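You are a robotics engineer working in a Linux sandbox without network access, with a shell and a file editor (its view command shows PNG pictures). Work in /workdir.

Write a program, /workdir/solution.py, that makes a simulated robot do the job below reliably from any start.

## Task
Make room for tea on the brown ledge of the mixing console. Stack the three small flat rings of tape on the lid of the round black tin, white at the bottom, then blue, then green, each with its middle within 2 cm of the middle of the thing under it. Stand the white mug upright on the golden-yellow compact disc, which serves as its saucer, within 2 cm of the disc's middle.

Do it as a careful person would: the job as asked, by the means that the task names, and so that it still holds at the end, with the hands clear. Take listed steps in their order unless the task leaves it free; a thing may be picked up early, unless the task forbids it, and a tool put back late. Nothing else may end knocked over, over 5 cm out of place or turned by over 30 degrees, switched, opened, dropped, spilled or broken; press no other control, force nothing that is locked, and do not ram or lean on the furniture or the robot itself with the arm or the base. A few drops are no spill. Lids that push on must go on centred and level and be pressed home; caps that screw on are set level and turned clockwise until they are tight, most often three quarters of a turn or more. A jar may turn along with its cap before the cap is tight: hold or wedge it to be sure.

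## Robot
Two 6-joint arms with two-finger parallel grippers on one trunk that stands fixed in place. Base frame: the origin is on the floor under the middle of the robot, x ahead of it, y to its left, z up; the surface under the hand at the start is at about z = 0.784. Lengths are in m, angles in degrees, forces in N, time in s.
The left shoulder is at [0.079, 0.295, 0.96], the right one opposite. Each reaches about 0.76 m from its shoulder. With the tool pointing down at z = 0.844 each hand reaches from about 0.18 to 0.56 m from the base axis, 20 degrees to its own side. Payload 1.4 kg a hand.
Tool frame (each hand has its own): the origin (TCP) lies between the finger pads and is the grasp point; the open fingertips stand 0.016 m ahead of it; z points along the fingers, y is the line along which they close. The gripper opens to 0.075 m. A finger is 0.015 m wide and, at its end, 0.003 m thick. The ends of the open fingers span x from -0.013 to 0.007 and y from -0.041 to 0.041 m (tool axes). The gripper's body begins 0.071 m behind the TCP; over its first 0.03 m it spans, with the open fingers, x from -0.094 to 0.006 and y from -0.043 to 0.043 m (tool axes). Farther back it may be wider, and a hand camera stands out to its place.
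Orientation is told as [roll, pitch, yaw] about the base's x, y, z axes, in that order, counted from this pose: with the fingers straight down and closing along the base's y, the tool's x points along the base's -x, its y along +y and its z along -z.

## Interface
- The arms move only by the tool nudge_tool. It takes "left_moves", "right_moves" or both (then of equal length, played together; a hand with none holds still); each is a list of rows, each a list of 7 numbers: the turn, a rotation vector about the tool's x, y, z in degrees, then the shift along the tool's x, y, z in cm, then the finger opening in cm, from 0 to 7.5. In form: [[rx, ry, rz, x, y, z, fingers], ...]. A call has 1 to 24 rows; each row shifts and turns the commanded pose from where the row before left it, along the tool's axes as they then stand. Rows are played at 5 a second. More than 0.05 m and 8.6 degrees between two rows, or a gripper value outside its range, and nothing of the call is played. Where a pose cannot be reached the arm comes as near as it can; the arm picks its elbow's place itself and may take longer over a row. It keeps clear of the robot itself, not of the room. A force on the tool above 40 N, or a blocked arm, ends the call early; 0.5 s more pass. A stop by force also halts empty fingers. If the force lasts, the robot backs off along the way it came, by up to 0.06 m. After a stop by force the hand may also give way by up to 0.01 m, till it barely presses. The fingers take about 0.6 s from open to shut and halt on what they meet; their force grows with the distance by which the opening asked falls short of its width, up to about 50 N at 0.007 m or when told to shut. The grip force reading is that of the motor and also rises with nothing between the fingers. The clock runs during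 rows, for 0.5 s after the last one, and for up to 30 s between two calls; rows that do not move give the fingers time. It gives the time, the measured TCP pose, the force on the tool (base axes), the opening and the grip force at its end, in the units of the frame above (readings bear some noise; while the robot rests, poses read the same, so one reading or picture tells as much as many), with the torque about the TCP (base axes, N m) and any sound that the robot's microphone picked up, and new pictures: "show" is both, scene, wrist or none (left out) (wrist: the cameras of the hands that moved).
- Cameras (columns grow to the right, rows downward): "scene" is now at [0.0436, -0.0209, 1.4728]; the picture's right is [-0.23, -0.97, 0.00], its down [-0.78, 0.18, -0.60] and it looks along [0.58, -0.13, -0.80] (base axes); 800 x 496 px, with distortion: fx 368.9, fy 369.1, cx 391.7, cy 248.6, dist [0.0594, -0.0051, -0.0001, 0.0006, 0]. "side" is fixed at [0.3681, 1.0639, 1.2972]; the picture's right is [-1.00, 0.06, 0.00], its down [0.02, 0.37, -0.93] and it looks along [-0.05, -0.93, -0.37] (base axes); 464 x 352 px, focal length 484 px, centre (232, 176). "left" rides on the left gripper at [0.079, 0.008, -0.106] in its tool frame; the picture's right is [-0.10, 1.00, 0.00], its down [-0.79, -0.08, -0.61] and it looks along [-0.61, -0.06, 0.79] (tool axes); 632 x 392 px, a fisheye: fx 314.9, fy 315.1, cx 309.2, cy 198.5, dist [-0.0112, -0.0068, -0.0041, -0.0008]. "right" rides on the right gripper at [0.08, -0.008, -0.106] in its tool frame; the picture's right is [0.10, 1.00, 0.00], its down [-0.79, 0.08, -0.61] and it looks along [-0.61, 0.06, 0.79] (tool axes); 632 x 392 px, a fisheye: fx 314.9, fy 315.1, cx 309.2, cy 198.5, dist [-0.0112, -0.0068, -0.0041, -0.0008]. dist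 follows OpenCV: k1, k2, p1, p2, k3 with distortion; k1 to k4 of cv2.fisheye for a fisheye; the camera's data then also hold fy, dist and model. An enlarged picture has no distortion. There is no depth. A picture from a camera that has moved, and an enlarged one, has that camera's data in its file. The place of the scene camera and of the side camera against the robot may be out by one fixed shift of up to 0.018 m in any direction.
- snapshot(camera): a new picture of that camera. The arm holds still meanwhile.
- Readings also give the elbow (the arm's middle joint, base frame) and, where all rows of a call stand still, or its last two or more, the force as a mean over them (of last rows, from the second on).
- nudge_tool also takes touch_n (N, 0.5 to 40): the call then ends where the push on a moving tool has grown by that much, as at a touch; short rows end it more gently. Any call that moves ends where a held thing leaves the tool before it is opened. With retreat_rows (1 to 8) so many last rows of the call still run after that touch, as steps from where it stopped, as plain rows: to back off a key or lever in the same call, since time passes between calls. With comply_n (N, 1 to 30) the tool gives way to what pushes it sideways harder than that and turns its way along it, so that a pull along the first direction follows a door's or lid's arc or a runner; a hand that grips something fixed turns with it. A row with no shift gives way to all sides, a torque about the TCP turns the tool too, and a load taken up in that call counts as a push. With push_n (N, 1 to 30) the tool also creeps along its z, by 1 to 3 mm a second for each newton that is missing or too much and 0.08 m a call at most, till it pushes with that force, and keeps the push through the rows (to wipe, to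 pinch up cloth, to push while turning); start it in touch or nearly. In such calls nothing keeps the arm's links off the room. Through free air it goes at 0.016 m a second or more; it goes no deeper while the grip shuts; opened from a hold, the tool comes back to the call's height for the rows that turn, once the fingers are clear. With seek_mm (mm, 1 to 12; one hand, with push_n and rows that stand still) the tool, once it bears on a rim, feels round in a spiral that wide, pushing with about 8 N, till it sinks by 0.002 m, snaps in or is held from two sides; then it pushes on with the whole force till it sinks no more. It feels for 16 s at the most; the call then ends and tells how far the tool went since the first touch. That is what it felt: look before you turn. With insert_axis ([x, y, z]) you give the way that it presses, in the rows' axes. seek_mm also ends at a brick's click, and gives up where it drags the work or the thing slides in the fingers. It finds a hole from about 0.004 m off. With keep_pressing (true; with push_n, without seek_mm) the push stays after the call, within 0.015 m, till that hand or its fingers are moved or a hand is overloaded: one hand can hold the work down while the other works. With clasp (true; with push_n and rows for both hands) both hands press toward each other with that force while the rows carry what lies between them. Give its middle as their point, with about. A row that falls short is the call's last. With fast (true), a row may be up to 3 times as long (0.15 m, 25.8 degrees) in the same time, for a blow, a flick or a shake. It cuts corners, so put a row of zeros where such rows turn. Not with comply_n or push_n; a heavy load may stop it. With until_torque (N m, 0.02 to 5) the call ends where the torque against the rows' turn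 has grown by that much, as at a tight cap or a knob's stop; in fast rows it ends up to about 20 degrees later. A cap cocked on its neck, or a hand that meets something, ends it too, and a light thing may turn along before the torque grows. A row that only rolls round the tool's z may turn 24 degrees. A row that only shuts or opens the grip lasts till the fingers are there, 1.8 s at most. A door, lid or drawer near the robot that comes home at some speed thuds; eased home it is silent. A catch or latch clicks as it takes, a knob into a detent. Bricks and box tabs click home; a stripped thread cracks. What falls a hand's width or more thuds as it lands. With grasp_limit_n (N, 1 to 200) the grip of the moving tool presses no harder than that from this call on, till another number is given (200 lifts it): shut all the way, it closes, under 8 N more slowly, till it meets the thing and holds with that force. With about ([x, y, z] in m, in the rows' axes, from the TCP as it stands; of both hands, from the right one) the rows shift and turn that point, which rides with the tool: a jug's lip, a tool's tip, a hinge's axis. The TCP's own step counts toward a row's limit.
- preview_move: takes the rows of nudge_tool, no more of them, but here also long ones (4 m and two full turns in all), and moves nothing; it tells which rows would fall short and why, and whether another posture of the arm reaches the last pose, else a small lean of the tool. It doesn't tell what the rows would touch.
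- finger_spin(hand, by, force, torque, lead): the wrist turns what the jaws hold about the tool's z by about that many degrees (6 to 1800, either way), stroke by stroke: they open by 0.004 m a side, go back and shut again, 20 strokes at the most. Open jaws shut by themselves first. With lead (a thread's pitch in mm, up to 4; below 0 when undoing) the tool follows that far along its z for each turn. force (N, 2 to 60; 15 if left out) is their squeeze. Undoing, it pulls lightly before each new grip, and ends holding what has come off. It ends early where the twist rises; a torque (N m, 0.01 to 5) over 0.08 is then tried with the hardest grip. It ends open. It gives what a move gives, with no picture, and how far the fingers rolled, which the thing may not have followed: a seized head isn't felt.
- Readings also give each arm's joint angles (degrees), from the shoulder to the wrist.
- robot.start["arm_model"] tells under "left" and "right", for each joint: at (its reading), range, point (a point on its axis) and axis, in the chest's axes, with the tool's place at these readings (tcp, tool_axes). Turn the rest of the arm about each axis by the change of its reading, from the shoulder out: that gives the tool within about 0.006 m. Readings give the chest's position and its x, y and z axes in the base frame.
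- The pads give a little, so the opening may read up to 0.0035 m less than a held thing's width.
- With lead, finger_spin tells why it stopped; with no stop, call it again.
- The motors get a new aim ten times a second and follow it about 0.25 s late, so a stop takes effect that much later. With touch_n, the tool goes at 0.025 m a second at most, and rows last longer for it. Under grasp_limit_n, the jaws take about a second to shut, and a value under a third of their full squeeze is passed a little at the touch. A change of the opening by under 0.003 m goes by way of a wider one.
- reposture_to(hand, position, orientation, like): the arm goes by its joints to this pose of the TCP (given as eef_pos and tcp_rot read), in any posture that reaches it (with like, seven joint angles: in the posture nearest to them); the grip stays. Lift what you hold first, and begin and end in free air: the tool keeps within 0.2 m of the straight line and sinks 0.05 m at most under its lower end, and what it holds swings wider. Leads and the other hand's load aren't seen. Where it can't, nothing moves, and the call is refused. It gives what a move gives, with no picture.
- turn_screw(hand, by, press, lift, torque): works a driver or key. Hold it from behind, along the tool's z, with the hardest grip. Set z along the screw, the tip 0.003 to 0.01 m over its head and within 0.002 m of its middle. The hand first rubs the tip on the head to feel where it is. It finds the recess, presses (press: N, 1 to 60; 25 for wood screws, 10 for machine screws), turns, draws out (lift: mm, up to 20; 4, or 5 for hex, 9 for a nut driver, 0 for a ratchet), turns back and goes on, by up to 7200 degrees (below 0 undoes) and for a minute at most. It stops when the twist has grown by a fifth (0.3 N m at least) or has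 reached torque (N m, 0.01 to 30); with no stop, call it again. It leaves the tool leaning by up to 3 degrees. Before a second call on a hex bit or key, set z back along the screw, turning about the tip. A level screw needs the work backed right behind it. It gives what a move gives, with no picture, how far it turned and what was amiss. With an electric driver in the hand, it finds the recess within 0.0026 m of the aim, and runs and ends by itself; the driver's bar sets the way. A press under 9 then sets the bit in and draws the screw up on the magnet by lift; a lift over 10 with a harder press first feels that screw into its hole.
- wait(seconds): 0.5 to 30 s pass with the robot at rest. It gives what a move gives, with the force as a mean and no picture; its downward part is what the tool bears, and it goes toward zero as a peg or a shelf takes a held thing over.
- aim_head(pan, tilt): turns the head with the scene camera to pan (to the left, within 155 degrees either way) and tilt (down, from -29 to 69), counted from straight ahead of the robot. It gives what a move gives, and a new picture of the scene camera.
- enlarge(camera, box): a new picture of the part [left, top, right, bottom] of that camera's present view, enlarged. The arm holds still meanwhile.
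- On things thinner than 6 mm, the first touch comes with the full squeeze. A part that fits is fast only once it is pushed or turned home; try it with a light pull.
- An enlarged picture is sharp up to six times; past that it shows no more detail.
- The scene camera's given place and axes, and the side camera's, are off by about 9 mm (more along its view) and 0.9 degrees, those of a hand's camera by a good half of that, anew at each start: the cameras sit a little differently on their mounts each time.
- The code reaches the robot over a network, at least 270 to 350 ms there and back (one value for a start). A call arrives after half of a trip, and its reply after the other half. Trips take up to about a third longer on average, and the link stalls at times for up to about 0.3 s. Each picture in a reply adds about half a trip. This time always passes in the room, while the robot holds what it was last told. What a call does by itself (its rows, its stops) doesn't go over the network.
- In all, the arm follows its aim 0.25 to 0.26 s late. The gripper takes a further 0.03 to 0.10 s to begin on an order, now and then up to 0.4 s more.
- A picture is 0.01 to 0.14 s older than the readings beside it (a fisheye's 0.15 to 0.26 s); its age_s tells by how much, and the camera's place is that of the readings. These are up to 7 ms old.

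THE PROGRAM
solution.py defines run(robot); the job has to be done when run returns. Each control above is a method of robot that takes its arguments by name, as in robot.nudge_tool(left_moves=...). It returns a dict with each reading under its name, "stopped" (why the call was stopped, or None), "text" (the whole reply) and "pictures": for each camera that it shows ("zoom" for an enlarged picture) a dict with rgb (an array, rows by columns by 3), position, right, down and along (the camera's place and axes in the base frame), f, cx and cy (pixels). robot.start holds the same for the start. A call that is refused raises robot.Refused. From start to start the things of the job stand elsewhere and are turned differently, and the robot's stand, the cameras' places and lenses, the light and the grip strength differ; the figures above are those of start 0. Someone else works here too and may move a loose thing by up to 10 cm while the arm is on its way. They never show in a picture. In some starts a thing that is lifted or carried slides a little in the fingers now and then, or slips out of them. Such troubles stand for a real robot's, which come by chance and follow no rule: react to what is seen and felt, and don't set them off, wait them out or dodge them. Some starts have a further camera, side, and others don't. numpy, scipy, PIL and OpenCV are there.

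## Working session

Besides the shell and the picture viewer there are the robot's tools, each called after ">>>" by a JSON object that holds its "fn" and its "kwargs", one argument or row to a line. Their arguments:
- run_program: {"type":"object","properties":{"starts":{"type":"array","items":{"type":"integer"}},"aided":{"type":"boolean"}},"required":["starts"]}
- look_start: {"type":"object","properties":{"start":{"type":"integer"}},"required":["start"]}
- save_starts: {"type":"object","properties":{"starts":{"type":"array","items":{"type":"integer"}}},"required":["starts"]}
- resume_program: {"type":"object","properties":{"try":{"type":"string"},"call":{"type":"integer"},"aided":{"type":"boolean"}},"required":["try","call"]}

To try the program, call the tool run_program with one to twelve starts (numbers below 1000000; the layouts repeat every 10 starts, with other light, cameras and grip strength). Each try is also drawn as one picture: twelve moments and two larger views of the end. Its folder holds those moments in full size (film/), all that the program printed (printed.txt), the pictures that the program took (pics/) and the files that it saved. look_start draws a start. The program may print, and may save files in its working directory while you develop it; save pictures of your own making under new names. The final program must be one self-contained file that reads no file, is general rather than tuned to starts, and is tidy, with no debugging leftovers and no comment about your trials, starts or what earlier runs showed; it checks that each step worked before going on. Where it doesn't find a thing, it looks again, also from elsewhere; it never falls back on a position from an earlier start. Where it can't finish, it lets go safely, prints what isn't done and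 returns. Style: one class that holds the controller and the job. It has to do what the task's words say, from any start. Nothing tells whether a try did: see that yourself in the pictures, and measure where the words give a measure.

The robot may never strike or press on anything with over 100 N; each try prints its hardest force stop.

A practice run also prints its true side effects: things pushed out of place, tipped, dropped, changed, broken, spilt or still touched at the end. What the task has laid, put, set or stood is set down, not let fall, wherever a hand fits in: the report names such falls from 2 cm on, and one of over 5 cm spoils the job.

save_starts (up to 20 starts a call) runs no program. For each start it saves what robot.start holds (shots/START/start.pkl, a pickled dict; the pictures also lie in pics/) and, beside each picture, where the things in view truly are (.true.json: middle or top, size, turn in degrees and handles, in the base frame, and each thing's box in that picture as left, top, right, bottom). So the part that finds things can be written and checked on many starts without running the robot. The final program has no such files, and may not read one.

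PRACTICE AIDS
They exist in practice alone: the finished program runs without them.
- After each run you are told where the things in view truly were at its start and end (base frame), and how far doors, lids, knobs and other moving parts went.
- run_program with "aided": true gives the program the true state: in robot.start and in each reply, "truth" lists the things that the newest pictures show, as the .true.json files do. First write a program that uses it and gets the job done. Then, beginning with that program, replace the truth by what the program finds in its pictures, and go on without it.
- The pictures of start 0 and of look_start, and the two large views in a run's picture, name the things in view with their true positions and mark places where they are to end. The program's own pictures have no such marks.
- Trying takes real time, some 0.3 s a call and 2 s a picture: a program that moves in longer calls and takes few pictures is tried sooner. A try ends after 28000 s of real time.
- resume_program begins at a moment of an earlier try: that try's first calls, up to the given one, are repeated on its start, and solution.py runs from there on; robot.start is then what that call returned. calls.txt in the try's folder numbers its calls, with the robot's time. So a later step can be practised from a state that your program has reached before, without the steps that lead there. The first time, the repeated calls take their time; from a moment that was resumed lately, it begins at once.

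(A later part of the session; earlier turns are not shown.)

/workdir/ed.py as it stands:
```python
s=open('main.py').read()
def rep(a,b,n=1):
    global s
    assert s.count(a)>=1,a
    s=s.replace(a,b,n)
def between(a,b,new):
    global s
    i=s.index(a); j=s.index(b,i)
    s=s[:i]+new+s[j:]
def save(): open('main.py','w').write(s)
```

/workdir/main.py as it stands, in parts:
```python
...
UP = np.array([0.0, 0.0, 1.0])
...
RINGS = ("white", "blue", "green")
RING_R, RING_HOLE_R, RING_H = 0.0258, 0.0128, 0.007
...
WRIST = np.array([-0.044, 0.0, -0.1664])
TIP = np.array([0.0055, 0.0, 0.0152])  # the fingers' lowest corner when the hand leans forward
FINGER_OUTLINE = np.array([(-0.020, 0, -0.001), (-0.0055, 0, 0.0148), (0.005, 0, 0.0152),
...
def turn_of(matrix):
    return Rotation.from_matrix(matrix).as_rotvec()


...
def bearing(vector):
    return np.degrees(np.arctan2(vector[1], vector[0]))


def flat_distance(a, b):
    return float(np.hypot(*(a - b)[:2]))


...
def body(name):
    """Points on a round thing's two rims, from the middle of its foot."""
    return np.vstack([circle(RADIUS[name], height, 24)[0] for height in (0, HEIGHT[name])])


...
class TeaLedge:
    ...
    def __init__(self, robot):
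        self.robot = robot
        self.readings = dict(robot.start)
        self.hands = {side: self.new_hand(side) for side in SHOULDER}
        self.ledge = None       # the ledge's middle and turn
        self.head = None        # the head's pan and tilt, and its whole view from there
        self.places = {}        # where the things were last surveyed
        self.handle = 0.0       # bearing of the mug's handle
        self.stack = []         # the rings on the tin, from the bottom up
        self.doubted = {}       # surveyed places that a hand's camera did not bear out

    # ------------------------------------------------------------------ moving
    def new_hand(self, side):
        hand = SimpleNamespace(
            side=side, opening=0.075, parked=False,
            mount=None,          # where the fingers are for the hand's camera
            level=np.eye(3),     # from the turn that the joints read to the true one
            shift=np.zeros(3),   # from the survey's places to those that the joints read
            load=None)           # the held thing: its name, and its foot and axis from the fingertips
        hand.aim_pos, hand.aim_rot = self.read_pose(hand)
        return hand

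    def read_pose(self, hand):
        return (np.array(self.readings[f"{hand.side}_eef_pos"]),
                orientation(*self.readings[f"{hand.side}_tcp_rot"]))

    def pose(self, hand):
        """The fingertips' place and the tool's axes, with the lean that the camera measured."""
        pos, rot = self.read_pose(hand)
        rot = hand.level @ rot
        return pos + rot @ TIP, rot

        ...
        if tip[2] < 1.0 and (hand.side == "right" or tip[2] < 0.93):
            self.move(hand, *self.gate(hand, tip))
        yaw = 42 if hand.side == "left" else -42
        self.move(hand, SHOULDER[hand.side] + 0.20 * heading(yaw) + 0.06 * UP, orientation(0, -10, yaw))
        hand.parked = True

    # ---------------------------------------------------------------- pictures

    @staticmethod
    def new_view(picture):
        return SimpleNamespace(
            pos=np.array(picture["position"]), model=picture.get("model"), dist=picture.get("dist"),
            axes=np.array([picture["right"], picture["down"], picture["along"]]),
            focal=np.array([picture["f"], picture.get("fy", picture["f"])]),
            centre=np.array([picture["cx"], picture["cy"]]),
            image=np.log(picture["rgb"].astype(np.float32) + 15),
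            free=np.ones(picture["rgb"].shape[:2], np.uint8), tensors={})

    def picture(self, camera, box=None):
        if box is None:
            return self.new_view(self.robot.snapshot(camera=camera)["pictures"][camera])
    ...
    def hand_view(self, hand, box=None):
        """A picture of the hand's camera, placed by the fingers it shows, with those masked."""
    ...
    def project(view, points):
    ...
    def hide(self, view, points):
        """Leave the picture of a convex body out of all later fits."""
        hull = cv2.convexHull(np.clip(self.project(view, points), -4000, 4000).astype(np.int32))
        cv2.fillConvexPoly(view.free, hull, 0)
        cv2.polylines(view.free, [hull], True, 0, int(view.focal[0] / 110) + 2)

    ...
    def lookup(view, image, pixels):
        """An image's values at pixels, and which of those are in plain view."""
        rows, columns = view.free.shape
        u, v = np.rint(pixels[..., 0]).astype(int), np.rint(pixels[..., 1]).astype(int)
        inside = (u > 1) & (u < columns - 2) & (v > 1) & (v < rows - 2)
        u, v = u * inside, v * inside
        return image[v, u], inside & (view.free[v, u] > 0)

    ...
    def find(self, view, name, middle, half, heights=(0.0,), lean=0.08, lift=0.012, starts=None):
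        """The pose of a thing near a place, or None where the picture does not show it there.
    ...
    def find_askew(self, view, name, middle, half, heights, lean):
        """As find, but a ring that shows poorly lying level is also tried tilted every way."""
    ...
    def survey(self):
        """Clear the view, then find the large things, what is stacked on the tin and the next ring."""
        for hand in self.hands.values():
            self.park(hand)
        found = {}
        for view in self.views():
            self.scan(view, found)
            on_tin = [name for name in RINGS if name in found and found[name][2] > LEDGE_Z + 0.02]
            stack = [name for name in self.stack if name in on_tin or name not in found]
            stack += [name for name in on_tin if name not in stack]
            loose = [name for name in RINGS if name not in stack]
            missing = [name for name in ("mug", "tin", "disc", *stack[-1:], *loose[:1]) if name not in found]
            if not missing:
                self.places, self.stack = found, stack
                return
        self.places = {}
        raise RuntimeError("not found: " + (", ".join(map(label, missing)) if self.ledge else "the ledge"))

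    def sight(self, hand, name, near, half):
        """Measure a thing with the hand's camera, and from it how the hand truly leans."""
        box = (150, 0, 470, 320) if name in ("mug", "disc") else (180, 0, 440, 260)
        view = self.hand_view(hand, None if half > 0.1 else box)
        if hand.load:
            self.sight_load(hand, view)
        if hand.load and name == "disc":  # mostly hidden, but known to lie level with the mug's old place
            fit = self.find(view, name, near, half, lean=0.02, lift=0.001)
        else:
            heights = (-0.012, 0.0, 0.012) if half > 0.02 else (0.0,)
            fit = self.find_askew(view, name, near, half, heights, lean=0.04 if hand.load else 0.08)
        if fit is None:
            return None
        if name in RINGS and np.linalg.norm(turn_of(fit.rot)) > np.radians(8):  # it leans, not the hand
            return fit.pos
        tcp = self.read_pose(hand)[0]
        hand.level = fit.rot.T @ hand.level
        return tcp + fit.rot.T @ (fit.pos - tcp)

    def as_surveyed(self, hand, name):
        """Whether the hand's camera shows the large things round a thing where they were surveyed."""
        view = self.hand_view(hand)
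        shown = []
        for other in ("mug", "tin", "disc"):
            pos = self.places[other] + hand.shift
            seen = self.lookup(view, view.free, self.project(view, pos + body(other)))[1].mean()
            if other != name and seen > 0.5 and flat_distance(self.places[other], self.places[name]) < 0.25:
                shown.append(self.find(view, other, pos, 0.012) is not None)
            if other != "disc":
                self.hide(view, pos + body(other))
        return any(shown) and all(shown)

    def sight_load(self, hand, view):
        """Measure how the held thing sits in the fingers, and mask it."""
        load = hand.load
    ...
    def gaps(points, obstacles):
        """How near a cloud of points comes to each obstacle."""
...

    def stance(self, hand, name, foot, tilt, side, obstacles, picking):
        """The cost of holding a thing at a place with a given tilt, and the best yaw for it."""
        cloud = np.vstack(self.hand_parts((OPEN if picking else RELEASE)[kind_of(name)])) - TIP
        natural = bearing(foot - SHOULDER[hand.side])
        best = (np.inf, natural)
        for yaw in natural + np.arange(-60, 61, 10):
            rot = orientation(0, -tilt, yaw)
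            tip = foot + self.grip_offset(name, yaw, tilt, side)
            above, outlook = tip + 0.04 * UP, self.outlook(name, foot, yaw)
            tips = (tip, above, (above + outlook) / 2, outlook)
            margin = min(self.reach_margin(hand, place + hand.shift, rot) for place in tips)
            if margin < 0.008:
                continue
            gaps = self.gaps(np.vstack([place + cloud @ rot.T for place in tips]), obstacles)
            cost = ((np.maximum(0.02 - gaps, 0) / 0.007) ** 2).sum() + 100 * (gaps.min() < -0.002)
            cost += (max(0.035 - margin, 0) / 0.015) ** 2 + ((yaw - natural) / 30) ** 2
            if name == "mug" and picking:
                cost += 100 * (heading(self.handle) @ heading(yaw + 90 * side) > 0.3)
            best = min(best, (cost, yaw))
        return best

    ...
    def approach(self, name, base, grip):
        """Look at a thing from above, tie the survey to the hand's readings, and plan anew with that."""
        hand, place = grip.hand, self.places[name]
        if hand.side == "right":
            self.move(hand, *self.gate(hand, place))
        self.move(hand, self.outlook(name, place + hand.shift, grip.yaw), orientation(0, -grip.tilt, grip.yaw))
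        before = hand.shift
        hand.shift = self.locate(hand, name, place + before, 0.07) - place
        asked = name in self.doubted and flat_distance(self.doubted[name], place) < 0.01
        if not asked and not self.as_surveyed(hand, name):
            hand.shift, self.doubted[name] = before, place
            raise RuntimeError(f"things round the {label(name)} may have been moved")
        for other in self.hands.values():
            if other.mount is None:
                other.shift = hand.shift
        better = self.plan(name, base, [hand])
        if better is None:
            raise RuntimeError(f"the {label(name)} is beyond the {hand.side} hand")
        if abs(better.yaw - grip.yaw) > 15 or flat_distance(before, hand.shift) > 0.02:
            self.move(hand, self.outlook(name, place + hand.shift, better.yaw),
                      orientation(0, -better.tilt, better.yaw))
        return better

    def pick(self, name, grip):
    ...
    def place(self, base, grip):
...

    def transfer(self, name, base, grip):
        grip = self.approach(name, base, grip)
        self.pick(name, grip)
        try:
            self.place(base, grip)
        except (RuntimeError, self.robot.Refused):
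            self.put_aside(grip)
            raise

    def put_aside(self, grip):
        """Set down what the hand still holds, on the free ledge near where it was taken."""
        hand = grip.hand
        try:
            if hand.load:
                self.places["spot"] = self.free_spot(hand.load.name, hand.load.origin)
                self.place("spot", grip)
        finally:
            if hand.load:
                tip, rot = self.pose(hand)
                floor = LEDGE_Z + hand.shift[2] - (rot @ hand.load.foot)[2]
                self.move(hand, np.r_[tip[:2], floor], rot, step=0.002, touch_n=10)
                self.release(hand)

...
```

View /workdir/pics/m.png

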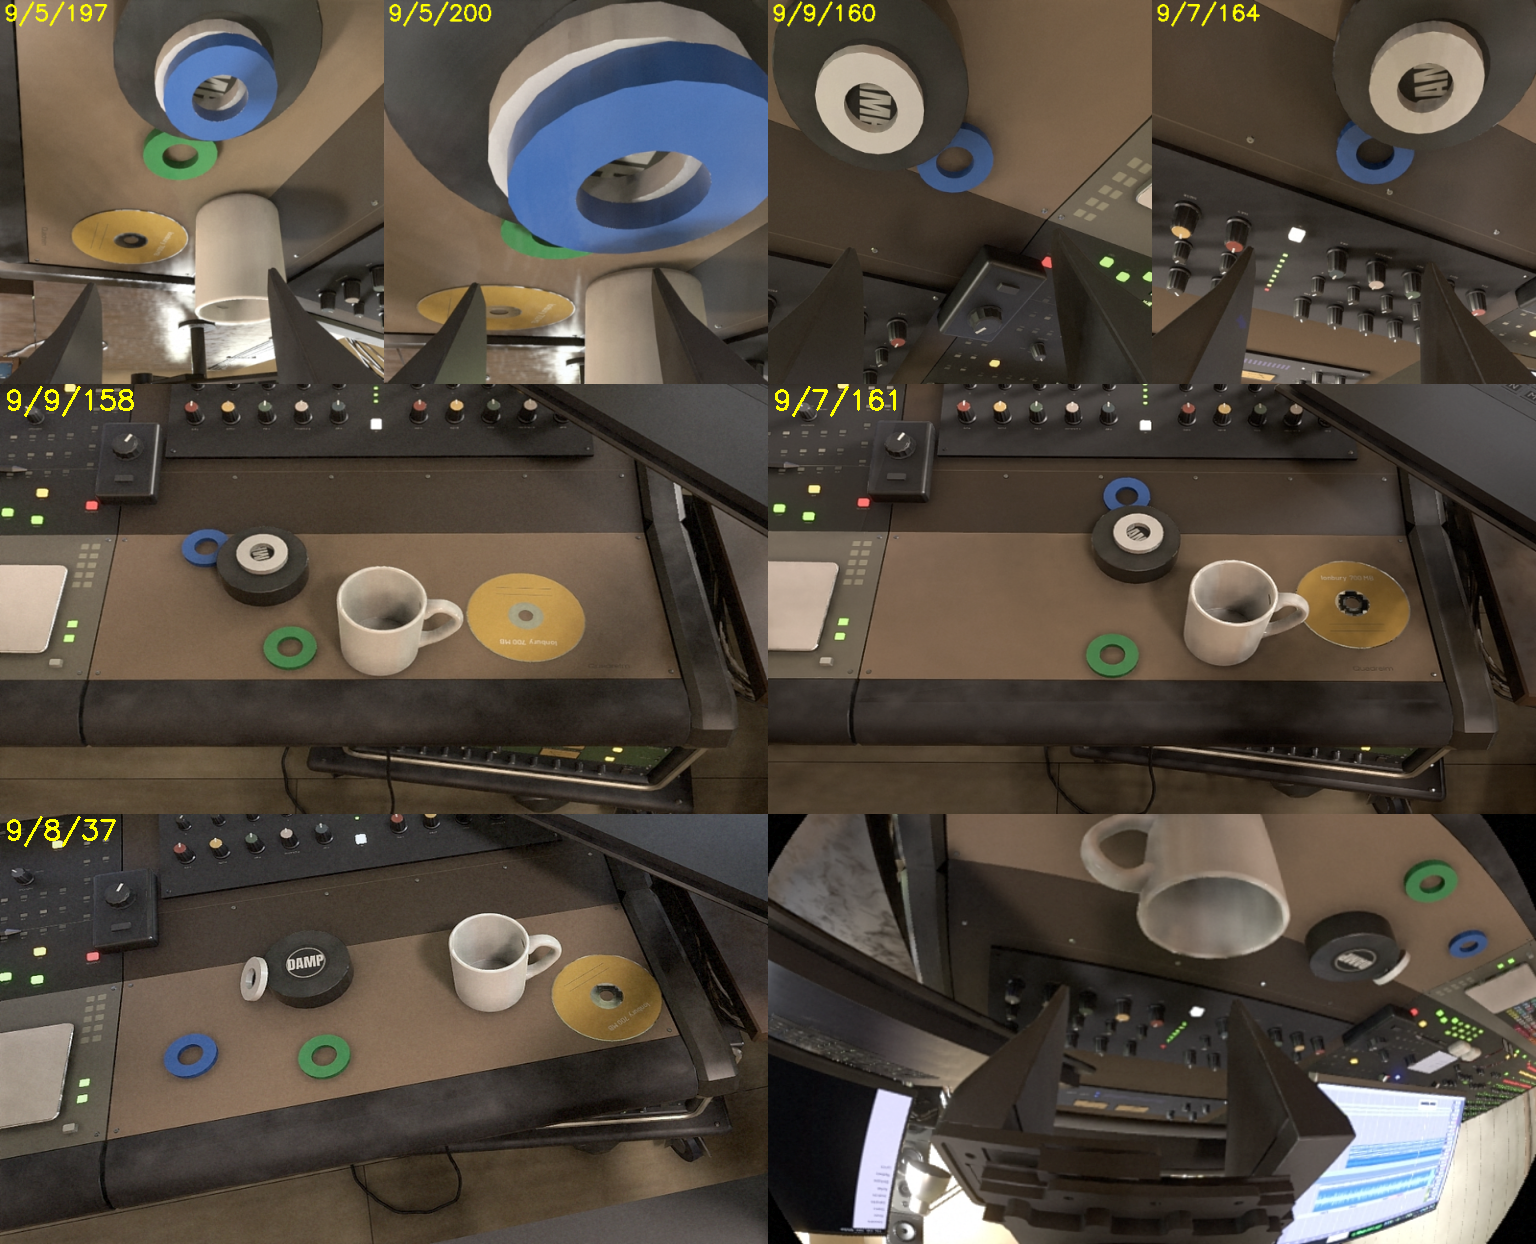

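```bash
cd /workdir && cat > /tmp/e4.py <<'EOF'
from ed import *
rep('''        self.doubted = {}       # surveyed places that a hand's camera did not bear out
''','')
rep('''            load=None)           # the held''','''            misses=[],           # the places and yaws at which a step went wrong
            load=None)           # the held''')
rep('''TIP = np.array([0.0055''','''CAMERA = np.array([0.080, 0.0, -0.106])
TIP = np.array([0.0055''')
between('    def sight(self, hand, name, near, half):','    def as_surveyed','''    def sight(self, hand, name, near, half):
        """Measure a thing with the hand's camera, and from it how the hand truly leans."""
        box = (150, 0, 470, 320) if name in ("mug", "disc") else (180, 0, 440, 260)
        view = self.hand_view(hand, None if half > 0.1 else box)
        self.hide_foreground(hand, view, name, near)
        if hand.load:
            self.sight_load(hand, view)
        if hand.load and name == "disc":  # mostly hidden, but known to lie level with the mug's old place
            fit = self.find(view, name, near, half, lean=0.02, lift=0.001)
        else:
            heights = (-0.012, 0.0, 0.012) if half > 0.02 else (0.0,)
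            fit = self.find_askew(view, name, near, half, heights, lean=0.04 if hand.load else 0.08)
        if fit is None:  # a ring that has just gone behind something is still where it was last seen
            return near if name in RINGS and half < 0.02 and self.in_view(view, name, near) < 0.5 else None
        if name in RINGS and (fit.seen < 0.6 or np.linalg.norm(turn_of(fit.rot)) > np.radians(8)):
            return fit.pos  # half hidden or leaning itself, it tells nothing about the hand's lean
        tcp = self.read_pose(hand)[0]
        hand.level = fit.rot.T @ hand.level
        return tcp + fit.rot.T @ (fit.pos - tcp)

    def in_view(self, view, name, pos):
        """The share of a thing that a picture would show at a place."""
        return self.lookup(view, view.free, self.project(view, pos + body(name)))[1].mean()

    def hide_foreground(self, hand, view, name, near):
        """Mask the tall things that stand between the hand's camera and a thing."""
        for group in (["mug"], ["tin", *self.stack]):
            pos = self.places[group[0]] + hand.shift
            held = hand.load and hand.load.name in group
            if name not in group and not held and flat_distance(pos, view.pos) < flat_distance(near, view.pos):
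                self.hide(view, hand.shift + np.vstack([self.places[other] + body(other)
                                                        for other in group if other in self.places]))

''')
rep('''            seen = self.lookup(view, view.free, self.project(view, pos + body(other)))[1].mean()
            if other != name and seen > 0.5 and flat_distance(self.places[other], self.places[name]) < 0.25:
''','''            close = other != name and flat_distance(self.places[other], self.places[name]) < 0.25
            if close and self.in_view(view, other, pos) > 0.5:
''')
rep('''            cost += (max(0.035 - margin, 0) / 0.015) ** 2 + ((yaw - natural) / 30) ** 2
''','''            cost += (max(0.035 - margin, 0) / 0.015) ** 2 + ((yaw - natural) / 30) ** 2
            sight_line = np.linspace(foot + RING_H * UP, tip + rot @ (CAMERA - TIP), 13)[3:]
            cost += min(max(0.012 - self.gaps(sight_line, obstacles).min(), 0) / 0.006, 4) ** 2
            cost += sum(6 * np.exp(-((yaw - missed) / 20) ** 2) for missed in self.missed_yaws(hand, foot)[1:])
''')
rep('''    def stance(self, hand''','''    @staticmethod
    def missed_yaws(hand, place):
        return [yaw for where, yaw in hand.misses if flat_distance(where, place) < 0.015]

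    def stance(self, hand''')
rep('''        asked = name in self.doubted and flat_distance(self.doubted[name], place) < 0.01
        if not asked and not self.as_surveyed(hand, name):
            hand.shift, self.doubted[name] = before, place
''','''        if not self.missed_yaws(hand, place) and not self.as_surveyed(hand, name):
            hand.shift = before
''')
between('    def transfer(self','    def put_aside','''    def transfer(self, name, base, grip):
        hand = grip.hand
        try:
            grip = self.approach(name, base, grip)
            self.pick(name, grip)
            self.place(base, grip)
        except (RuntimeError, self.robot.Refused):
            hand.misses.append((self.places[base if hand.load else name], bearing(-self.pose(hand)[1][:, 0])))
            self.put_aside(grip)
            raise

''')
save()
EOF
PYTHONPATH=. python /tmp/e4.py && cat t_plan.py | head -60; grep -n "" runs/009_start5/calls.txt | sed -n 150,160p; grep -n "survey" runs/009_start{5,7,9}/trace.txt | cut -c1-60
```

```text
"""how often is a ring that was moved up to 10 cm still graspable?"""
import main,pickle,sys,glob,numpy as np
from types import SimpleNamespace as NS
from multiprocessing import Pool
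from cam import load
LAY={0:((439,11),(471,234),(475,130),(366,209),(405,31),(513,-13),(407,-187)),
1:((389,-89),(395,127),(424,-79),(349,31),(317,-94),(433,-198),(390,-309)),
2:((439,-39),(465,193),(475,97),(373,151),(390,-28),(515,-29),(401,-208)),
3:((489,11),(542,182),(547,48),(447,124),(420,-77),(562,-87),(490,-189)),
4:((389,-39),(424,228),(427,30),(355,141),(333,23),(420,-118),(379,-263)),
5:((439,-39),(489,135),(428,-11),(371,109),(398,-129),(521,-182),(440,-241)),
6:((389,11),(461,235),(455,95),(327,191),(332,52),(329,-75),(421,-155)),
7:((439,-39),(445,202),(505,-18),(421,108),(368,2),(394,-126),(440,-249)),
8:((439,11),(497,261),(504,95),(420,222),(390,89),(447,-113),(406,-216)),
9:((489,-39),(525,224),(532,90),(411,189),(427,54),(430,-52),(470,-183))}
st=pickle.load(open('shots/0/start.pkl','rb'))
def make(l):
    T=main.TeaLedge(NS(start=st)); P=[np.r_[np.array(p)/1000,.786] for p in LAY[l]]
    T.ledge=NS(pos=P[0],rot=np.eye(3)); T.places=dict(zip(('white','tin','blue','green','mug','disc'),P[1:])); T.places['mug'][1]+=.019; T.handle=-90.
    return T
def one(a):
    l,name,seed=a; rng=np.random.default_rng(seed); T=make(l)
    mv=name
    if name=='tin': name=main.RINGS[seed%3]
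    if name=='disc': name='mug'
    k=main.RINGS.index(name) if name in main.RINGS else 3
    T.stack=list(main.RINGS[:k])
    for r in T.stack: del T.places[r]
    for _ in range(500):
        p=T.places[mv]+rng.uniform(.04,.1)*main.heading(rng.uniform(0,360)); d=p-T.ledge.pos; R=main.RADIUS
        if abs(d[0])<.1-R[mv]*.8 and abs(d[1])<.2885-R[mv] and all(main.flat_distance(p,q)>R[mv]+R[o]+.01 for o,q in T.places.items() if o!=mv) and (mv=='mug' or main.flat_distance(p,T.places['mug']+[0,-.06,0])>R[mv]+.025): break
    else: return None
    T.places[mv]=p
    if k: T.places[T.stack[-1]]=T.places['tin']+[0,0,.03+.007*(k-1)]
    g=T.plan(name,'disc' if name=='mug' else 'tin')
    return l,mv,name,(p*1000).round()[:2],g.cost if g else 999
if __name__=='__main__':
    jobs=[(l,n,l*1000+i*10+j) for l in range(10) for j,n in enumerate(('white','blue','green','mug','tin','disc')) for i in range(int(sys.argv[1]))]
    res=[r for r in Pool().map(one,jobs) if r]
    for n in ('white','blue','green','mug','tin','disc'):
        c=np.array([r[4] for r in res if r[1]==n]); print(n,len(c),'none',(c>100).sum(),'>8:',((c>8)&(c<100)).sum())
    for r in res:
        if r[4]>100: print(r)
150:150 357.0 s enlarge
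151:151 361.6 s nudge_tool
152:152 363.4 s nudge_tool
153:153 366.6 s nudge_tool
154:154 371.1 s nudge_tool
155:155 371.4 s enlarge
156:156 380.8 s nudge_tool
157:157 381.1 s enlarge
158:158 386.4 s snapshot
159:159 389.8 s nudge_tool
160:160 390.1 s enlarge
runs/009_start5/trace.txt:7:#11 t29 survey {'mug': [523, -16
runs/009_start5/trace.txt:11:#14 t36 as_surveyed True (0.2s)
runs/009_start5/trace.txt:16:#22 t56 survey {'mug': [513, -1
runs/009_start5/trace.txt:19:#25 t63 as_surveyed True (0.1s)
runs/009_start5/trace.txt:36:#49 t107 survey {'mug': [506, -
runs/009_start5/trace.txt:39:#52 t114 as_surveyed True (0.1s
runs/009_start5/trace.txt:52:#69 t151 survey {'mug': [513, -
runs/009_start5/trace.txt:55:#72 t159 as_surveyed True (0.2s
runs/009_start5/trace.txt:77:#107 t235 survey {'mug': [519, 
runs/009_start5/trace.txt:80:#110 t242 as_surveyed True (0.3
runs/009_start5/trace.txt:87:#124 t272 survey {'mug': [507, 
runs/009_start5/trace.txt:90:#127 t282 as_surveyed True (0.2
runs/009_start5/trace.txt:95:#135 t306 survey {'mug': [507, 
runs/009_start5/trace.txt:98:#138 t316 as_surveyed True (0.3
runs/009_start5/trace.txt:103:#145 t339 survey {'mug': [507,
runs/009_start5/trace.txt:106:#148 t349 as_surveyed True (0.
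runs/009_start5/trace.txt:111:#155 t371 survey {'mug': [507,
runs/009_start5/trace.txt:114:#158 t381 as_surveyed True (0.
runs/009_start5/trace.txt:119:#165 t404 survey {'mug': [507,
runs/009_start5/trace.txt:122:#168 t414 as_surveyed True (0.
runs/009_start5/trace.txt:127:#175 t438 survey {'mug': [506,
runs/009_start5/trace.txt:130:#178 t448 as_surveyed True (0.
runs/009_start5/trace.txt:135:#185 t471 survey {'mug': [508,
runs/009_start5/trace.txt:138:#188 t480 as_surveyed True (0.
runs/009_start5/trace.txt:143:#195 t504 survey {'mug': [506,
runs/009_start5/trace.txt:146:#198 t514 as_surveyed True (0.
runs/009_start5/trace.txt:151:#205 t537 survey {'mug': [506,
runs/009_start5/trace.txt:154:#208 t547 as_surveyed True (0.
runs/009_start5/trace.txt:159:#215 t570 survey {'mug': [506,
runs/009_start5/trace.txt:162:#218 t579 as_surveyed True (0.
runs/009_start5/trace.txt:167:#225 t603 survey {'mug': [506,
runs/009_start5/trace.txt:170:#228 t611 as_surveyed True (0.
runs/009_start5/trace.txt:175:#235 t631 survey {'mug': [506,
runs/009_start7/trace.txt:3:#5 t11 survey {'mug': [422, -102
runs/009_start7/trace.txt:7:#8 t20 as_surveyed True (0.1s)
runs/009_start7/trace.txt:24:#42 t105 survey {'mug': [421, -
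runs/009_start7/trace.txt:27:#45 t111 as_surveyed False (0.2
runs/009_start7/trace.txt:33:#64 t169 survey {'mug': [422, -
runs/009_start7/trace.txt:42:#82 t210 survey {'mug': [422, -
runs/009_start7/trace.txt:45:#85 t219 as_surveyed True (0.2s
runs/009_start7/trace.txt:62:#111 t265 survey {'mug': [422, 
runs/009_start7/trace.txt:65:#114 t273 as_surveyed True (0.2
runs/009_start7/trace.txt:78:#131 t310 survey {'mug': [422, 
runs/009_start7/trace.txt:83:#137 t334 survey {'mug': [422, 
runs/009_start7/trace.txt:88:#143 t357 survey {'mug': [422, 
runs/009_start7/trace.txt:93:#149 t380 survey {'mug': [422, 
runs/009_start7/trace.txt:98:#155 t403 survey {'mug': [422, 
runs/009_start7/trace.txt:103:#161 t427 survey {'mug': [422,
runs/009_start7/trace.txt:108:#167 t450 survey {'mug': [422,
runs/009_start7/trace.txt:113:#173 t475 survey {'mug': [422,
runs/009_start7/trace.txt:118:#179 t497 survey {'mug': [422,
runs/009_start7/trace.txt:123:#185 t522 survey {'mug': [422,
runs/009_start7/trace.txt:128:#191 t546 survey {'mug': [422,
runs/009_start7/trace.txt:133:#197 t570 survey {'mug': [422,
runs/009_start9/trace.txt:3:#5 t12 survey {'mug': [449, -29,
runs/009_start9/trace.txt:7:#8 t23 as_surveyed True (0.1s)
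runs/009_start9/trace.txt:20:#27 t64 survey {'mug': [449, -2
runs/009_start9/trace.txt:23:#30 t72 as_surveyed True (0.1s)
runs/009_start9/trace.txt:36:#53 t115 survey {'mug': [449, -
runs/009_start9/trace.txt:39:#56 t124 as_surveyed True (0.2s
runs/009_start9/trace.txt:52:#80 t170 survey {'mug': [449, -
runs/009_start9/trace.txt:55:#83 t179 as_surveyed True (0.1s
runs/009_start9/trace.txt:75:#112 t237 survey {'mug': [449, 
runs/009_start9/trace.txt:78:#115 t244 as_surveyed True (0.2
runs/009_start9/trace.txt:91:#133 t284 survey {'mug': [449, 
runs/009_start9/trace.txt:96:#138 t306 survey {'mug': [449, 
runs/009_start9/trace.txt:101:#143 t326 survey {'mug': [449,
runs/009_start9/trace.txt:106:#148 t347 survey {'mug': [449,
runs/009_start9/trace.txt:111:#153 t367 survey {'mug': [449,
runs/009_start9/trace.txt:116:#158 t388 survey {'mug': [449,
runs/009_start9/trace.txt:121:#163 t409 survey {'mug': [449,
runs/009_start9/trace.txt:126:#168 t431 survey {'mug': [449,
runs/009_start9/trace.txt:131:#173 t453 survey {'mug': [449,
runs/009_start9/trace.txt:136:#178 t472 survey {'mug': [449,
runs/009_start9/trace.txt:141:#183 t492 survey {'mug': [449,
runs/009_start9/trace.txt:146:#188 t515 survey {'mug': [449,
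```

```bash
cd /workdir && cat main.py dev.py > solution.py && python -c "import ast;ast.parse(open('solution.py').read())"
```

```text
(no output)
```

>>> {"fn": "resume_program", "kwargs": {
  "try": "runs/009_start9",
  "call": 132,
  "aided": true
}}

```text
start 9: the program ran to its end; ended at 470 s after 90 calls; force stops 0; side effects: splicing tape tipped; picture: runs/010_start9/film.png
truly, at the start (base frame, m): splicing tape middle [0.525, 0.224, 0.789], turned 150.0 degrees; drum damper tin middle [0.532, 0.09, 0.801], turned 15.0 degrees; splicing tape middle [0.411, 0.189, 0.79], turned 172.0 degrees; splicing tape middle [0.427, 0.054, 0.789], turned 177.0 degrees; mug middle [0.43, -0.052, 0.833], turned -90.0 degrees; blank disc middle [0.47, -0.183, 0.787], turned 87.0 degrees; shift button middle [0.41, 0.284, 0.789], slid to -0.0 (shut 0.0, open 0.002); trackpad middle [0.482, 0.372, 0.79], turned -91.0 degrees; number pad key middle [0.436, 0.462, 0.791], slid to -0.0 (shut 0.0, open 0.002); number pad key middle [0.455, 0.462, 0.791], slid to -0.0 (shut 0.0, open 0.002); number pad key middle [0.436, 0.48, 0.791], slid to -0.0 (shut 0.0, open 0.002); number pad key middle [0.474, 0.462, 0.791], slid to -0.0 (shut 0.0, open 0.002); number pad key middle [0.455, 0.48, 0.791], slid to -0.0 (shut 0.0, open 0.002); number pad key middle [0.493, 0.462, 0.791], slid to -0.0 (shut 0.0, open 0.002); volume controller cut button middle [0.641, 0.239, 0.828], slid to -0.0 (shut 0.0, open 0.002); number pad key middle [0.474, 0.48, 0.791], slid to -0.0 (shut 0.0, open 0.002)
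truly, at the end (base frame, m): splicing tape middle [0.534, 0.084, 0.819], turned -21.0 degrees; drum damper tin middle [0.53, 0.085, 0.801], turned 15.0 degrees; splicing tape middle [0.531, 0.084, 0.826], turned 98.0 degrees; splicing tape middle [0.533, 0.088, 0.833], turned -145.0 degrees; mug middle [0.469, -0.192, 0.835], turned -111.0 degrees; blank disc middle [0.47, -0.183, 0.787], turned 87.0 degrees; number pad key middle [0.436, 0.462, 0.791], slid to -0.0 (shut 0.0, open 0.002); number pad key middle [0.436, 0.48, 0.791], slid to -0.0 (shut 0.0, open 0.002); number pad key middle [0.436, 0.499, 0.791], slid to -0.0 (shut 0.0, open 0.002); number pad key middle [0.436, 0.518, 0.791], slid to -0.0 (shut 0.0, open 0.002); number pad key middle [0.455, 0.462, 0.791], slid to -0.0 (shut 0.0, open 0.002); number pad key middle [0.455, 0.48, 0.791], slid to -0.0 (shut 0.0, open 0.002); east key middle [0.436, 0.544, 0.791], slid to -0.0 (shut 0.0, open 0.002); number pad key middle [0.455, 0.499, 0.791], slid to -0.0 (shut 0.0, open 0.002); shift button middle [0.41, 0.284, 0.789], slid to -0.0 (shut 0.0, open 0.002); number pad key middle [0.455, 0.518, 0.791], slid to -0.0 (shut 0.0, open 0.002)
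truly, parts that move: shift button slides from 0 (shut) to 2 (open) mm: -0 at the start, -0 to -0 on the way, -0 at the end; number pad key slides from 0 (shut) to 2 (open) mm: -0 at the start, -0 to -0 on the way, -0 at the end; volume controller cut button slides from 0 (shut) to 2 (open) mm: -0 at the start, -0 to -0 on the way, -0 at the end; east key slides from 0 (shut) to 2 (open) mm: -0 at the start, -0 to -0 on the way, -0 at the end; click button slides from 0 (shut) to 2 (open) mm: -0 at the start, -0 to -0 on the way, -0 at the end; volume controller trim knob turns from 0 (shut) to 270 (open) degrees: 162 at the start, 162 to 162 on the way, 162 at the end; equaliser sub a gain knob turns from 0 (shut) to 270 (open) degrees: 135 at the start, 135 to 135 on the way, 135 at the end; equaliser bass a gain knob turns from 0 (shut) to 270 (open) degrees: 135 at the start, 135 to 135 on the way, 135 at the end
Trouble: things round the blue ring may have been moved.
Done: the rings are stacked on the tin and the mug stands on the disc.
```

>>> {"fn": "resume_program", "kwargs": {
  "try": "runs/009_start7",
  "call": 130,
  "aided": true
}}

```text
start 7: the program ran to its end; ended at 503 s after 94 calls; force stops 0; side effects: splicing tape tipped; picture: runs/011_start7/film.png
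truly, at the start (base frame, m): splicing tape middle [0.445, 0.202, 0.789], turned -149.0 degrees; drum damper tin middle [0.505, -0.018, 0.802], turned -144.0 degrees; splicing tape middle [0.421, 0.108, 0.789], turned 63.0 degrees; splicing tape middle [0.368, 0.002, 0.789], turned -27.0 degrees; mug middle [0.394, -0.126, 0.833], turned -90.0 degrees; blank disc middle [0.44, -0.249, 0.787], turned -90.0 degrees; number pad key middle [0.386, 0.462, 0.791], slid to -0.0 (shut 0.0, open 0.002); number pad key middle [0.386, 0.48, 0.791], slid to -0.0 (shut 0.0, open 0.002); number pad key middle [0.386, 0.499, 0.791], slid to -0.0 (shut 0.0, open 0.002); number pad key middle [0.386, 0.518, 0.791], slid to -0.0 (shut 0.0, open 0.002); number pad key middle [0.405, 0.462, 0.791], slid to -0.0 (shut 0.0, open 0.002); number pad key middle [0.405, 0.48, 0.791], slid to -0.0 (shut 0.0, open 0.002); number pad key middle [0.405, 0.499, 0.791], slid to -0.0 (shut 0.0, open 0.002); east key middle [0.386, 0.544, 0.791], slid to -0.0 (shut 0.0, open 0.002); number pad key middle [0.405, 0.518, 0.791], slid to -0.0 (shut 0.0, open 0.002); number pad key middle [0.424, 0.462, 0.791], slid to -0.0 (shut 0.0, open 0.002)
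truly, at the end (base frame, m): splicing tape middle [0.513, -0.027, 0.821], turned -166.0 degrees; drum damper tin middle [0.511, -0.022, 0.803], turned -143.0 degrees; splicing tape middle [0.512, -0.021, 0.828], turned 130.0 degrees; splicing tape middle [0.51, -0.023, 0.835], turned -10.0 degrees; mug middle [0.44, -0.256, 0.835], turned -105.0 degrees; blank disc middle [0.44, -0.249, 0.787], turned -90.0 degrees; number pad key middle [0.386, 0.462, 0.791], slid to -0.0 (shut 0.0, open 0.002); number pad key middle [0.386, 0.48, 0.791], slid to -0.0 (shut 0.0, open 0.002); number pad key middle [0.386, 0.499, 0.791], slid to -0.0 (shut 0.0, open 0.002); number pad key middle [0.405, 0.462, 0.791], slid to -0.0 (shut 0.0, open 0.002); number pad key middle [0.386, 0.518, 0.791], slid to -0.0 (shut 0.0, open 0.002); number pad key middle [0.405, 0.48, 0.791], slid to -0.0 (shut 0.0, open 0.002); shift button middle [0.36, 0.284, 0.789], slid to -0.0 (shut 0.0, open 0.002); number pad key middle [0.405, 0.499, 0.791], slid to -0.0 (shut 0.0, open 0.002); east key middle [0.386, 0.544, 0.791], slid to -0.0 (shut 0.0, open 0.002); number pad key middle [0.405, 0.518, 0.791], slid to -0.0 (shut 0.0, open 0.002)
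truly, parts that move: number pad key slides from 0 (shut) to 2 (open) mm: -0 at the start, -0 to -0 on the way, -0 at the end; east key slides from 0 (shut) to 2 (open) mm: -0 at the start, -0 to -0 on the way, -0 at the end; shift button slides from 0 (shut) to 2 (open) mm: -0 at the start, -0 to -0 on the way, -0 at the end; volume controller cut button slides from 0 (shut) to 2 (open) mm: -0 at the start, -0 to -0 on the way, -0 at the end; talkback button slides from 0 (shut) to 2 (open) mm: -0 at the start, -0 to -0 on the way, -0 at the end; mono button slides from 0 (shut) to 2 (open) mm: -0 at the start, -0 to -0 on the way, -0 at the end; volume controller trim knob turns from 0 (shut) to 270 (open) degrees: 162 at the start, 162 to 162 on the way, 162 at the end; loop button slides from 0 (shut) to 2 (open) mm: -0 at the start, -0 to -0 on the way, -0 at the end
Trouble: things round the blue ring may have been moved.
Done: the rings are stacked on the tin and the mug stands on the disc.
```

>>> {"fn": "resume_program", "kwargs": {
  "try": "runs/009_start5",
  "call": 123,
  "aided": true
}}

```text
start 5: the program ran to its end; ended at 1346 s after 376 calls; force stops 0; side effects: splicing tape tipped; picture: runs/012_start5/film.png
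truly, at the start (base frame, m): splicing tape middle [0.489, 0.135, 0.789], turned -58.0 degrees; drum damper tin middle [0.428, -0.011, 0.801], turned -85.0 degrees; splicing tape middle [0.371, 0.109, 0.789], turned 82.0 degrees; splicing tape middle [0.398, -0.129, 0.789], turned -70.0 degrees; mug middle [0.521, -0.182, 0.835], turned -90.0 degrees; blank disc middle [0.44, -0.241, 0.787], turned -90.0 degrees; number pad key middle [0.386, 0.462, 0.791], slid to -0.0 (shut 0.0, open 0.002); number pad key middle [0.386, 0.48, 0.791], slid to -0.0 (shut 0.0, open 0.002); number pad key middle [0.386, 0.499, 0.791], slid to -0.0 (shut 0.0, open 0.002); number pad key middle [0.405, 0.462, 0.791], slid to -0.0 (shut 0.0, open 0.002); number pad key middle [0.405, 0.48, 0.791], slid to -0.0 (shut 0.0, open 0.002); number pad key middle [0.386, 0.518, 0.791], slid to -0.0 (shut 0.0, open 0.002); number pad key middle [0.405, 0.499, 0.791], slid to -0.0 (shut 0.0, open 0.002); number pad key middle [0.424, 0.462, 0.791], slid to -0.0 (shut 0.0, open 0.002); number pad key middle [0.405, 0.518, 0.791], slid to -0.0 (shut 0.0, open 0.002); number pad key middle [0.424, 0.48, 0.791], slid to -0.0 (shut 0.0, open 0.002)
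truly, at the end (base frame, m): splicing tape middle [0.427, -0.014, 0.819], turned -76.0 degrees; drum damper tin middle [0.429, -0.01, 0.801], turned -85.0 degrees; splicing tape middle [0.431, -0.014, 0.826], turned 110.0 degrees; splicing tape middle [0.443, -0.098, 0.789], turned -75.0 degrees; mug middle [0.521, -0.182, 0.835], turned -90.0 degrees; blank disc middle [0.44, -0.241, 0.787], turned -90.0 degrees; number pad key middle [0.386, 0.462, 0.791], slid to -0.0 (shut 0.0, open 0.002); number pad key middle [0.386, 0.48, 0.791], slid to -0.0 (shut 0.0, open 0.002); number pad key middle [0.386, 0.499, 0.791], slid to -0.0 (shut 0.0, open 0.002); number pad key middle [0.386, 0.518, 0.791], slid to -0.0 (shut 0.0, open 0.002); number pad key middle [0.405, 0.462, 0.791], slid to -0.0 (shut 0.0, open 0.002); number pad key middle [0.405, 0.48, 0.791], slid to -0.0 (shut 0.0, open 0.002); number pad key middle [0.405, 0.499, 0.791], slid to -0.0 (shut 0.0, open 0.002); east key middle [0.386, 0.544, 0.791], slid to -0.0 (shut 0.0, open 0.002); number pad key middle [0.405, 0.518, 0.791], slid to -0.0 (shut 0.0, open 0.002); shift button middle [0.36, 0.284, 0.789], slid to -0.0 (shut 0.0, open 0.002)
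truly, parts that move: number pad key slides from 0 (shut) to 2 (open) mm: -0 at the start, -0 to -0 on the way, -0 at the end; east key slides from 0 (shut) to 2 (open) mm: -0 at the start, -0 to -0 on the way, -0 at the end; shift button slides from 0 (shut) to 2 (open) mm: -0 at the start, -0 to -0 on the way, -0 at the end; volume controller cut button slides from 0 (shut) to 2 (open) mm: -0 at the start, -0 to -0 on the way, -0 at the end; talkback button slides from 0 (shut) to 2 (open) mm: -0 at the start, -0 to -0 on the way, -0 at the end; volume controller trim knob turns from 0 (shut) to 270 (open) degrees: 162 at the start, 162 to 162 on the way, 162 at the end; equaliser mid a gain knob turns from 0 (shut) to 270 (open) degrees: 135 at the start, 135 to 135 on the way, 135 at the end; equaliser bass a gain knob turns from 0 (shut) to 270 (open) degrees: 135 at the start, 135 to 135 on the way, 135 at the end
Trouble: not found: white ring.
Trouble: not found: white ring.
Trouble: not found: white ring.
Trouble: not found: white ring.
Trouble: not found: white ring.
Trouble: not found: white ring.
Trouble: not found: white ring.
Trouble: not found: white ring.
Trouble: not found: white ring.
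Trouble: not found: white ring.
Trouble: not found: white ring.
Trouble: not found: white ring.
Trouble: not found: white ring.
Trouble: not found: white ring.
Trouble: not found: white ring.
Trouble: not found: white ring.
Trouble: not found: white ring.
Not done: the things were not all found.
```

```bash
cd /workdir && cat > /tmp/e5.py <<'EOF'
from ed import *
rep('''            loose = [name for name in RINGS if name not in stack]
            missing = [name for name in ("mug", "tin", "disc", *stack[-1:], *loose[:1]) if name not in found]
''','''            wanted = ["mug", "tin", "disc", *stack[-1:]]
            if tuple(stack) == RINGS[:len(stack)]:
                wanted += RINGS[len(stack):len(stack) + 1]
            missing = [name for name in wanted if name not in found]
''')
save()
EOF
PYTHONPATH=. python /tmp/e5.py; cat main.py dev.py > solution.py; cut -c1-200 runs/011_start7/trace.txt | head -32
```

```text
#0 t310 rise tip [ 207.3  432.3 1020. ] F [0.9, -0.6, -0.6] op 0.0683 0N (0.0s)
#1 t312 rise tip [ 207.3 -433.2 1020.6] F [0.0, 0.0, 0.1] op 0.0680 0N (0.0s)
#4 t314 survey {'mug': [422, -102, 786], 'tin': [542, -14, 786], 'white': [543, -17, 816], 'disc': [466, -244, 786], 'blue': [628, -5, 786], 'green': [394, 10, 786]} stack ['white'] handle -90.0 ledge
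#4 t314 plan blue cost 21.3 left tilt 40 yaw -18 side 0 (0.2s)
#6 t328 find_mount [-2.4 -1.8  2. ] [ 0.2 -0.1 -0.2] (0.5s)
#6 t328 sight blue moved [-36.4 -21.7  24.2] rel(f,l,z) [  41.8  -42.5 -113.5] level [0. 0.] q 0.78 seen 0.52 (1.0s)
#7 t328 as_surveyed False (0.0s)
Trouble: things round the blue ring may have been moved.
#7 t328 rise tip [564.6  26.  923.7] F [-10.5, 6.6, -2.5] op 0.0683 0N (0.0s)
#10 t337 survey {'mug': [422, -102, 786], 'tin': [542, -15, 786], 'white': [543, -17, 816], 'disc': [466, -244, 786], 'blue': [628, -5, 786], 'green': [394, 10, 786]} stack ['white'] handle -90.0 ledg
#10 t337 plan blue cost 21.2 left tilt 40 yaw -18 side 0 (0.2s)
#12 t345 sight blue moved [-36.9 -21.6  24.7] rel(f,l,z) [  40.3  -43.2 -111.7] level [0. 0.] q 0.77 seen 0.52 (0.5s)
#12 t345 plan blue cost 18.9 left tilt 40 yaw -18 side 0 (0.1s)
#15 t350 sight blue moved [-2.8  4.2 -2.1] rel(f,l,z) [ -7.3  -1.5 -41.3] level [0. 0.] q 0.76 seen 0.64 (1.9s)
#21 t362 lower err [1.1 2.2 2.9] tip [587.1 -19.5 811.5] F [2.6, -0.8, 0.5] op 0.0683 0N (0.0s)
#22 t362 sight blue moved [-4.4 -2.9  0.4] rel(f,l,z) [-0.7 -6.5 -2.5] level [0. 0.] q 0.52 seen 0.30 (1.4s)
#23 t366 set_fingers tip [587.4 -20.9 813.2] F [1.5, -0.2, 0.2] op 0.0505 24N (0.0s)
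#23 t366 route [[502.0, -31.0, 874.0]] (0.4s)
#24 t369 rise tip [593.4 -18.2 874.8] F [-5.4, 2.9, -1.7] op 0.0505 24N (0.0s)
#26 t372 sight_load      load (f,l,z) [-2.  -0.2 -4.7] lean(f,l) -14.3 -3.0 None (3.2s)
#26 t372 sight tin moved [ 6.8 -0.1 -9.1] rel(f,l,z) [  2.7 -11.4 -67.8] level [1.7 6.3] q 0.65 seen 0.84 (3.5s)
#28 t377 sight_load      load (f,l,z) [-3.3 -0.3 -3.6] lean(f,l) -1.1 -0.5 q 0.80 seen 0.92 (0.3s)
#28 t377 sight tin moved [ 1.2  0.9 -2.8] rel(f,l,z) [ -6.2  -7.3 -73.7] level [1.9 6.5] q 0.57 seen 0.86 (0.6s)
#32 t385 lower err [1.9 0.2 2.2] tip [510.7 -35.3 839.9] F [-1.8, 0.8, -0.2] op 0.0505 24N (0.0s)
#33 t385 sight_load      load (f,l,z) [-3.2  0.  -4. ] lean(f,l) 0.2 -0.4 q 0.78 seen 0.92 (0.2s)
#33 t385 sight tin moved [ 0.1 -1.6  0.7] rel(f,l,z) [ -3.9  -2.7 -42.1] level [1.7 6.4] q 0.60 seen 0.82 (0.6s)
#34 t388 set_fingers tip [508.9 -37.2 838.7] F [4.0, -1.4, 0.5] op 0.0645 0N (0.0s)
#35 t390 rise tip [515.2 -34.1 879.6] F [-3.0, 2.6, -1.2] op 0.0645 0N (0.0s)
#39 t399 survey {'mug': [422, -102, 786], 'tin': [542, -15, 786], 'blue': [542, -14, 823], 'disc': [466, -244, 786], 'green': [394, 10, 786]} stack ['white', 'blue'] handle -90.0 ledge [468. -28. 786.
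#39 t399 plan green cost 4.2 right tilt 20 yaw 13 side 0 (0.6s)
#42 t410 find_mount [ 0.1 -1.   2.9] [ 0.1 -0.1 -0.1] (0.5s)
#42 t410 sight green moved [  8.   18.4 -21.2] rel(f,l,z) [  90.7   18.4 -128. ] level [-3.7 -0.9] q 0.71 seen 1.00 (0.9s)
```

>>> {"fn": "resume_program", "kwargs": {
  "try": "runs/009_start5",
  "call": 123,
  "aided": true
}}

```text
start 5: the program ran to its end; ended at 705 s after 221 calls; force stops 0; side effects: splicing tape tipped; picture: runs/013_start5/film.png
truly, at the start (base frame, m): splicing tape middle [0.489, 0.135, 0.789], turned -58.0 degrees; drum damper tin middle [0.428, -0.011, 0.801], turned -85.0 degrees; splicing tape middle [0.371, 0.109, 0.789], turned 82.0 degrees; splicing tape middle [0.398, -0.129, 0.789], turned -70.0 degrees; mug middle [0.521, -0.182, 0.835], turned -90.0 degrees; blank disc middle [0.44, -0.241, 0.787], turned -90.0 degrees; number pad key middle [0.386, 0.462, 0.791], slid to -0.0 (shut 0.0, open 0.002); number pad key middle [0.386, 0.48, 0.791], slid to -0.0 (shut 0.0, open 0.002); number pad key middle [0.386, 0.499, 0.791], slid to -0.0 (shut 0.0, open 0.002); number pad key middle [0.405, 0.462, 0.791], slid to -0.0 (shut 0.0, open 0.002); number pad key middle [0.405, 0.48, 0.791], slid to -0.0 (shut 0.0, open 0.002); number pad key middle [0.386, 0.518, 0.791], slid to -0.0 (shut 0.0, open 0.002); number pad key middle [0.405, 0.499, 0.791], slid to -0.0 (shut 0.0, open 0.002); number pad key middle [0.424, 0.462, 0.791], slid to -0.0 (shut 0.0, open 0.002); number pad key middle [0.405, 0.518, 0.791], slid to -0.0 (shut 0.0, open 0.002); number pad key middle [0.424, 0.48, 0.791], slid to -0.0 (shut 0.0, open 0.002)
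truly, at the end (base frame, m): splicing tape middle [0.427, -0.015, 0.819], turned -76.0 degrees; drum damper tin middle [0.429, -0.011, 0.801], turned -84.0 degrees; splicing tape middle [0.43, -0.01, 0.826], turned 111.0 degrees; splicing tape middle [0.427, -0.011, 0.833], turned 3.0 degrees; mug middle [0.435, -0.249, 0.835], turned -103.0 degrees; blank disc middle [0.44, -0.241, 0.787], turned -90.0 degrees; number pad key middle [0.386, 0.462, 0.791], slid to -0.0 (shut 0.0, open 0.002); number pad key middle [0.386, 0.48, 0.791], slid to -0.0 (shut 0.0, open 0.002); number pad key middle [0.386, 0.499, 0.791], slid to -0.0 (shut 0.0, open 0.002); number pad key middle [0.386, 0.518, 0.791], slid to -0.0 (shut 0.0, open 0.002); number pad key middle [0.405, 0.462, 0.791], slid to -0.0 (shut 0.0, open 0.002); number pad key middle [0.405, 0.48, 0.791], slid to -0.0 (shut 0.0, open 0.002); number pad key middle [0.405, 0.499, 0.791], slid to -0.0 (shut 0.0, open 0.002); east key middle [0.386, 0.544, 0.791], slid to -0.0 (shut 0.0, open 0.002); number pad key middle [0.405, 0.518, 0.791], slid to -0.0 (shut 0.0, open 0.002); number pad key middle [0.424, 0.462, 0.791], slid to -0.0 (shut 0.0, open 0.002)
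truly, parts that move: number pad key slides from 0 (shut) to 2 (open) mm: -0 at the start, -0 to -0 on the way, -0 at the end; east key slides from 0 (shut) to 2 (open) mm: -0 at the start, -0 to -0 on the way, -0 at the end; shift button slides from 0 (shut) to 2 (open) mm: -0 at the start, -0 to -0 on the way, -0 at the end; volume controller cut button slides from 0 (shut) to 2 (open) mm: -0 at the start, -0 to -0 on the way, -0 at the end; volume controller trim knob turns from 0 (shut) to 270 (open) degrees: 162 at the start, 162 to 162 on the way, 162 at the end; equaliser presence a gain knob turns from 0 (shut) to 270 (open) degrees: 135 at the start, 135 to 135 on the way, 135 at the end; equaliser mid a gain knob turns from 0 (shut) to 270 (open) degrees: 135 at the start, 135 to 135 on the way, 135 at the end; equaliser air a gain knob turns from 0 (shut) to 270 (open) degrees: 135 at the start, 135 to 135 on the way, 135 at the end
Trouble: the fingers do not get round the blue ring.
Trouble: the fingers do not get round the blue ring.
Trouble: the green ring does not come to rest on the tin.
Done: the rings are stacked on the tin and the mug stands on the disc.
```

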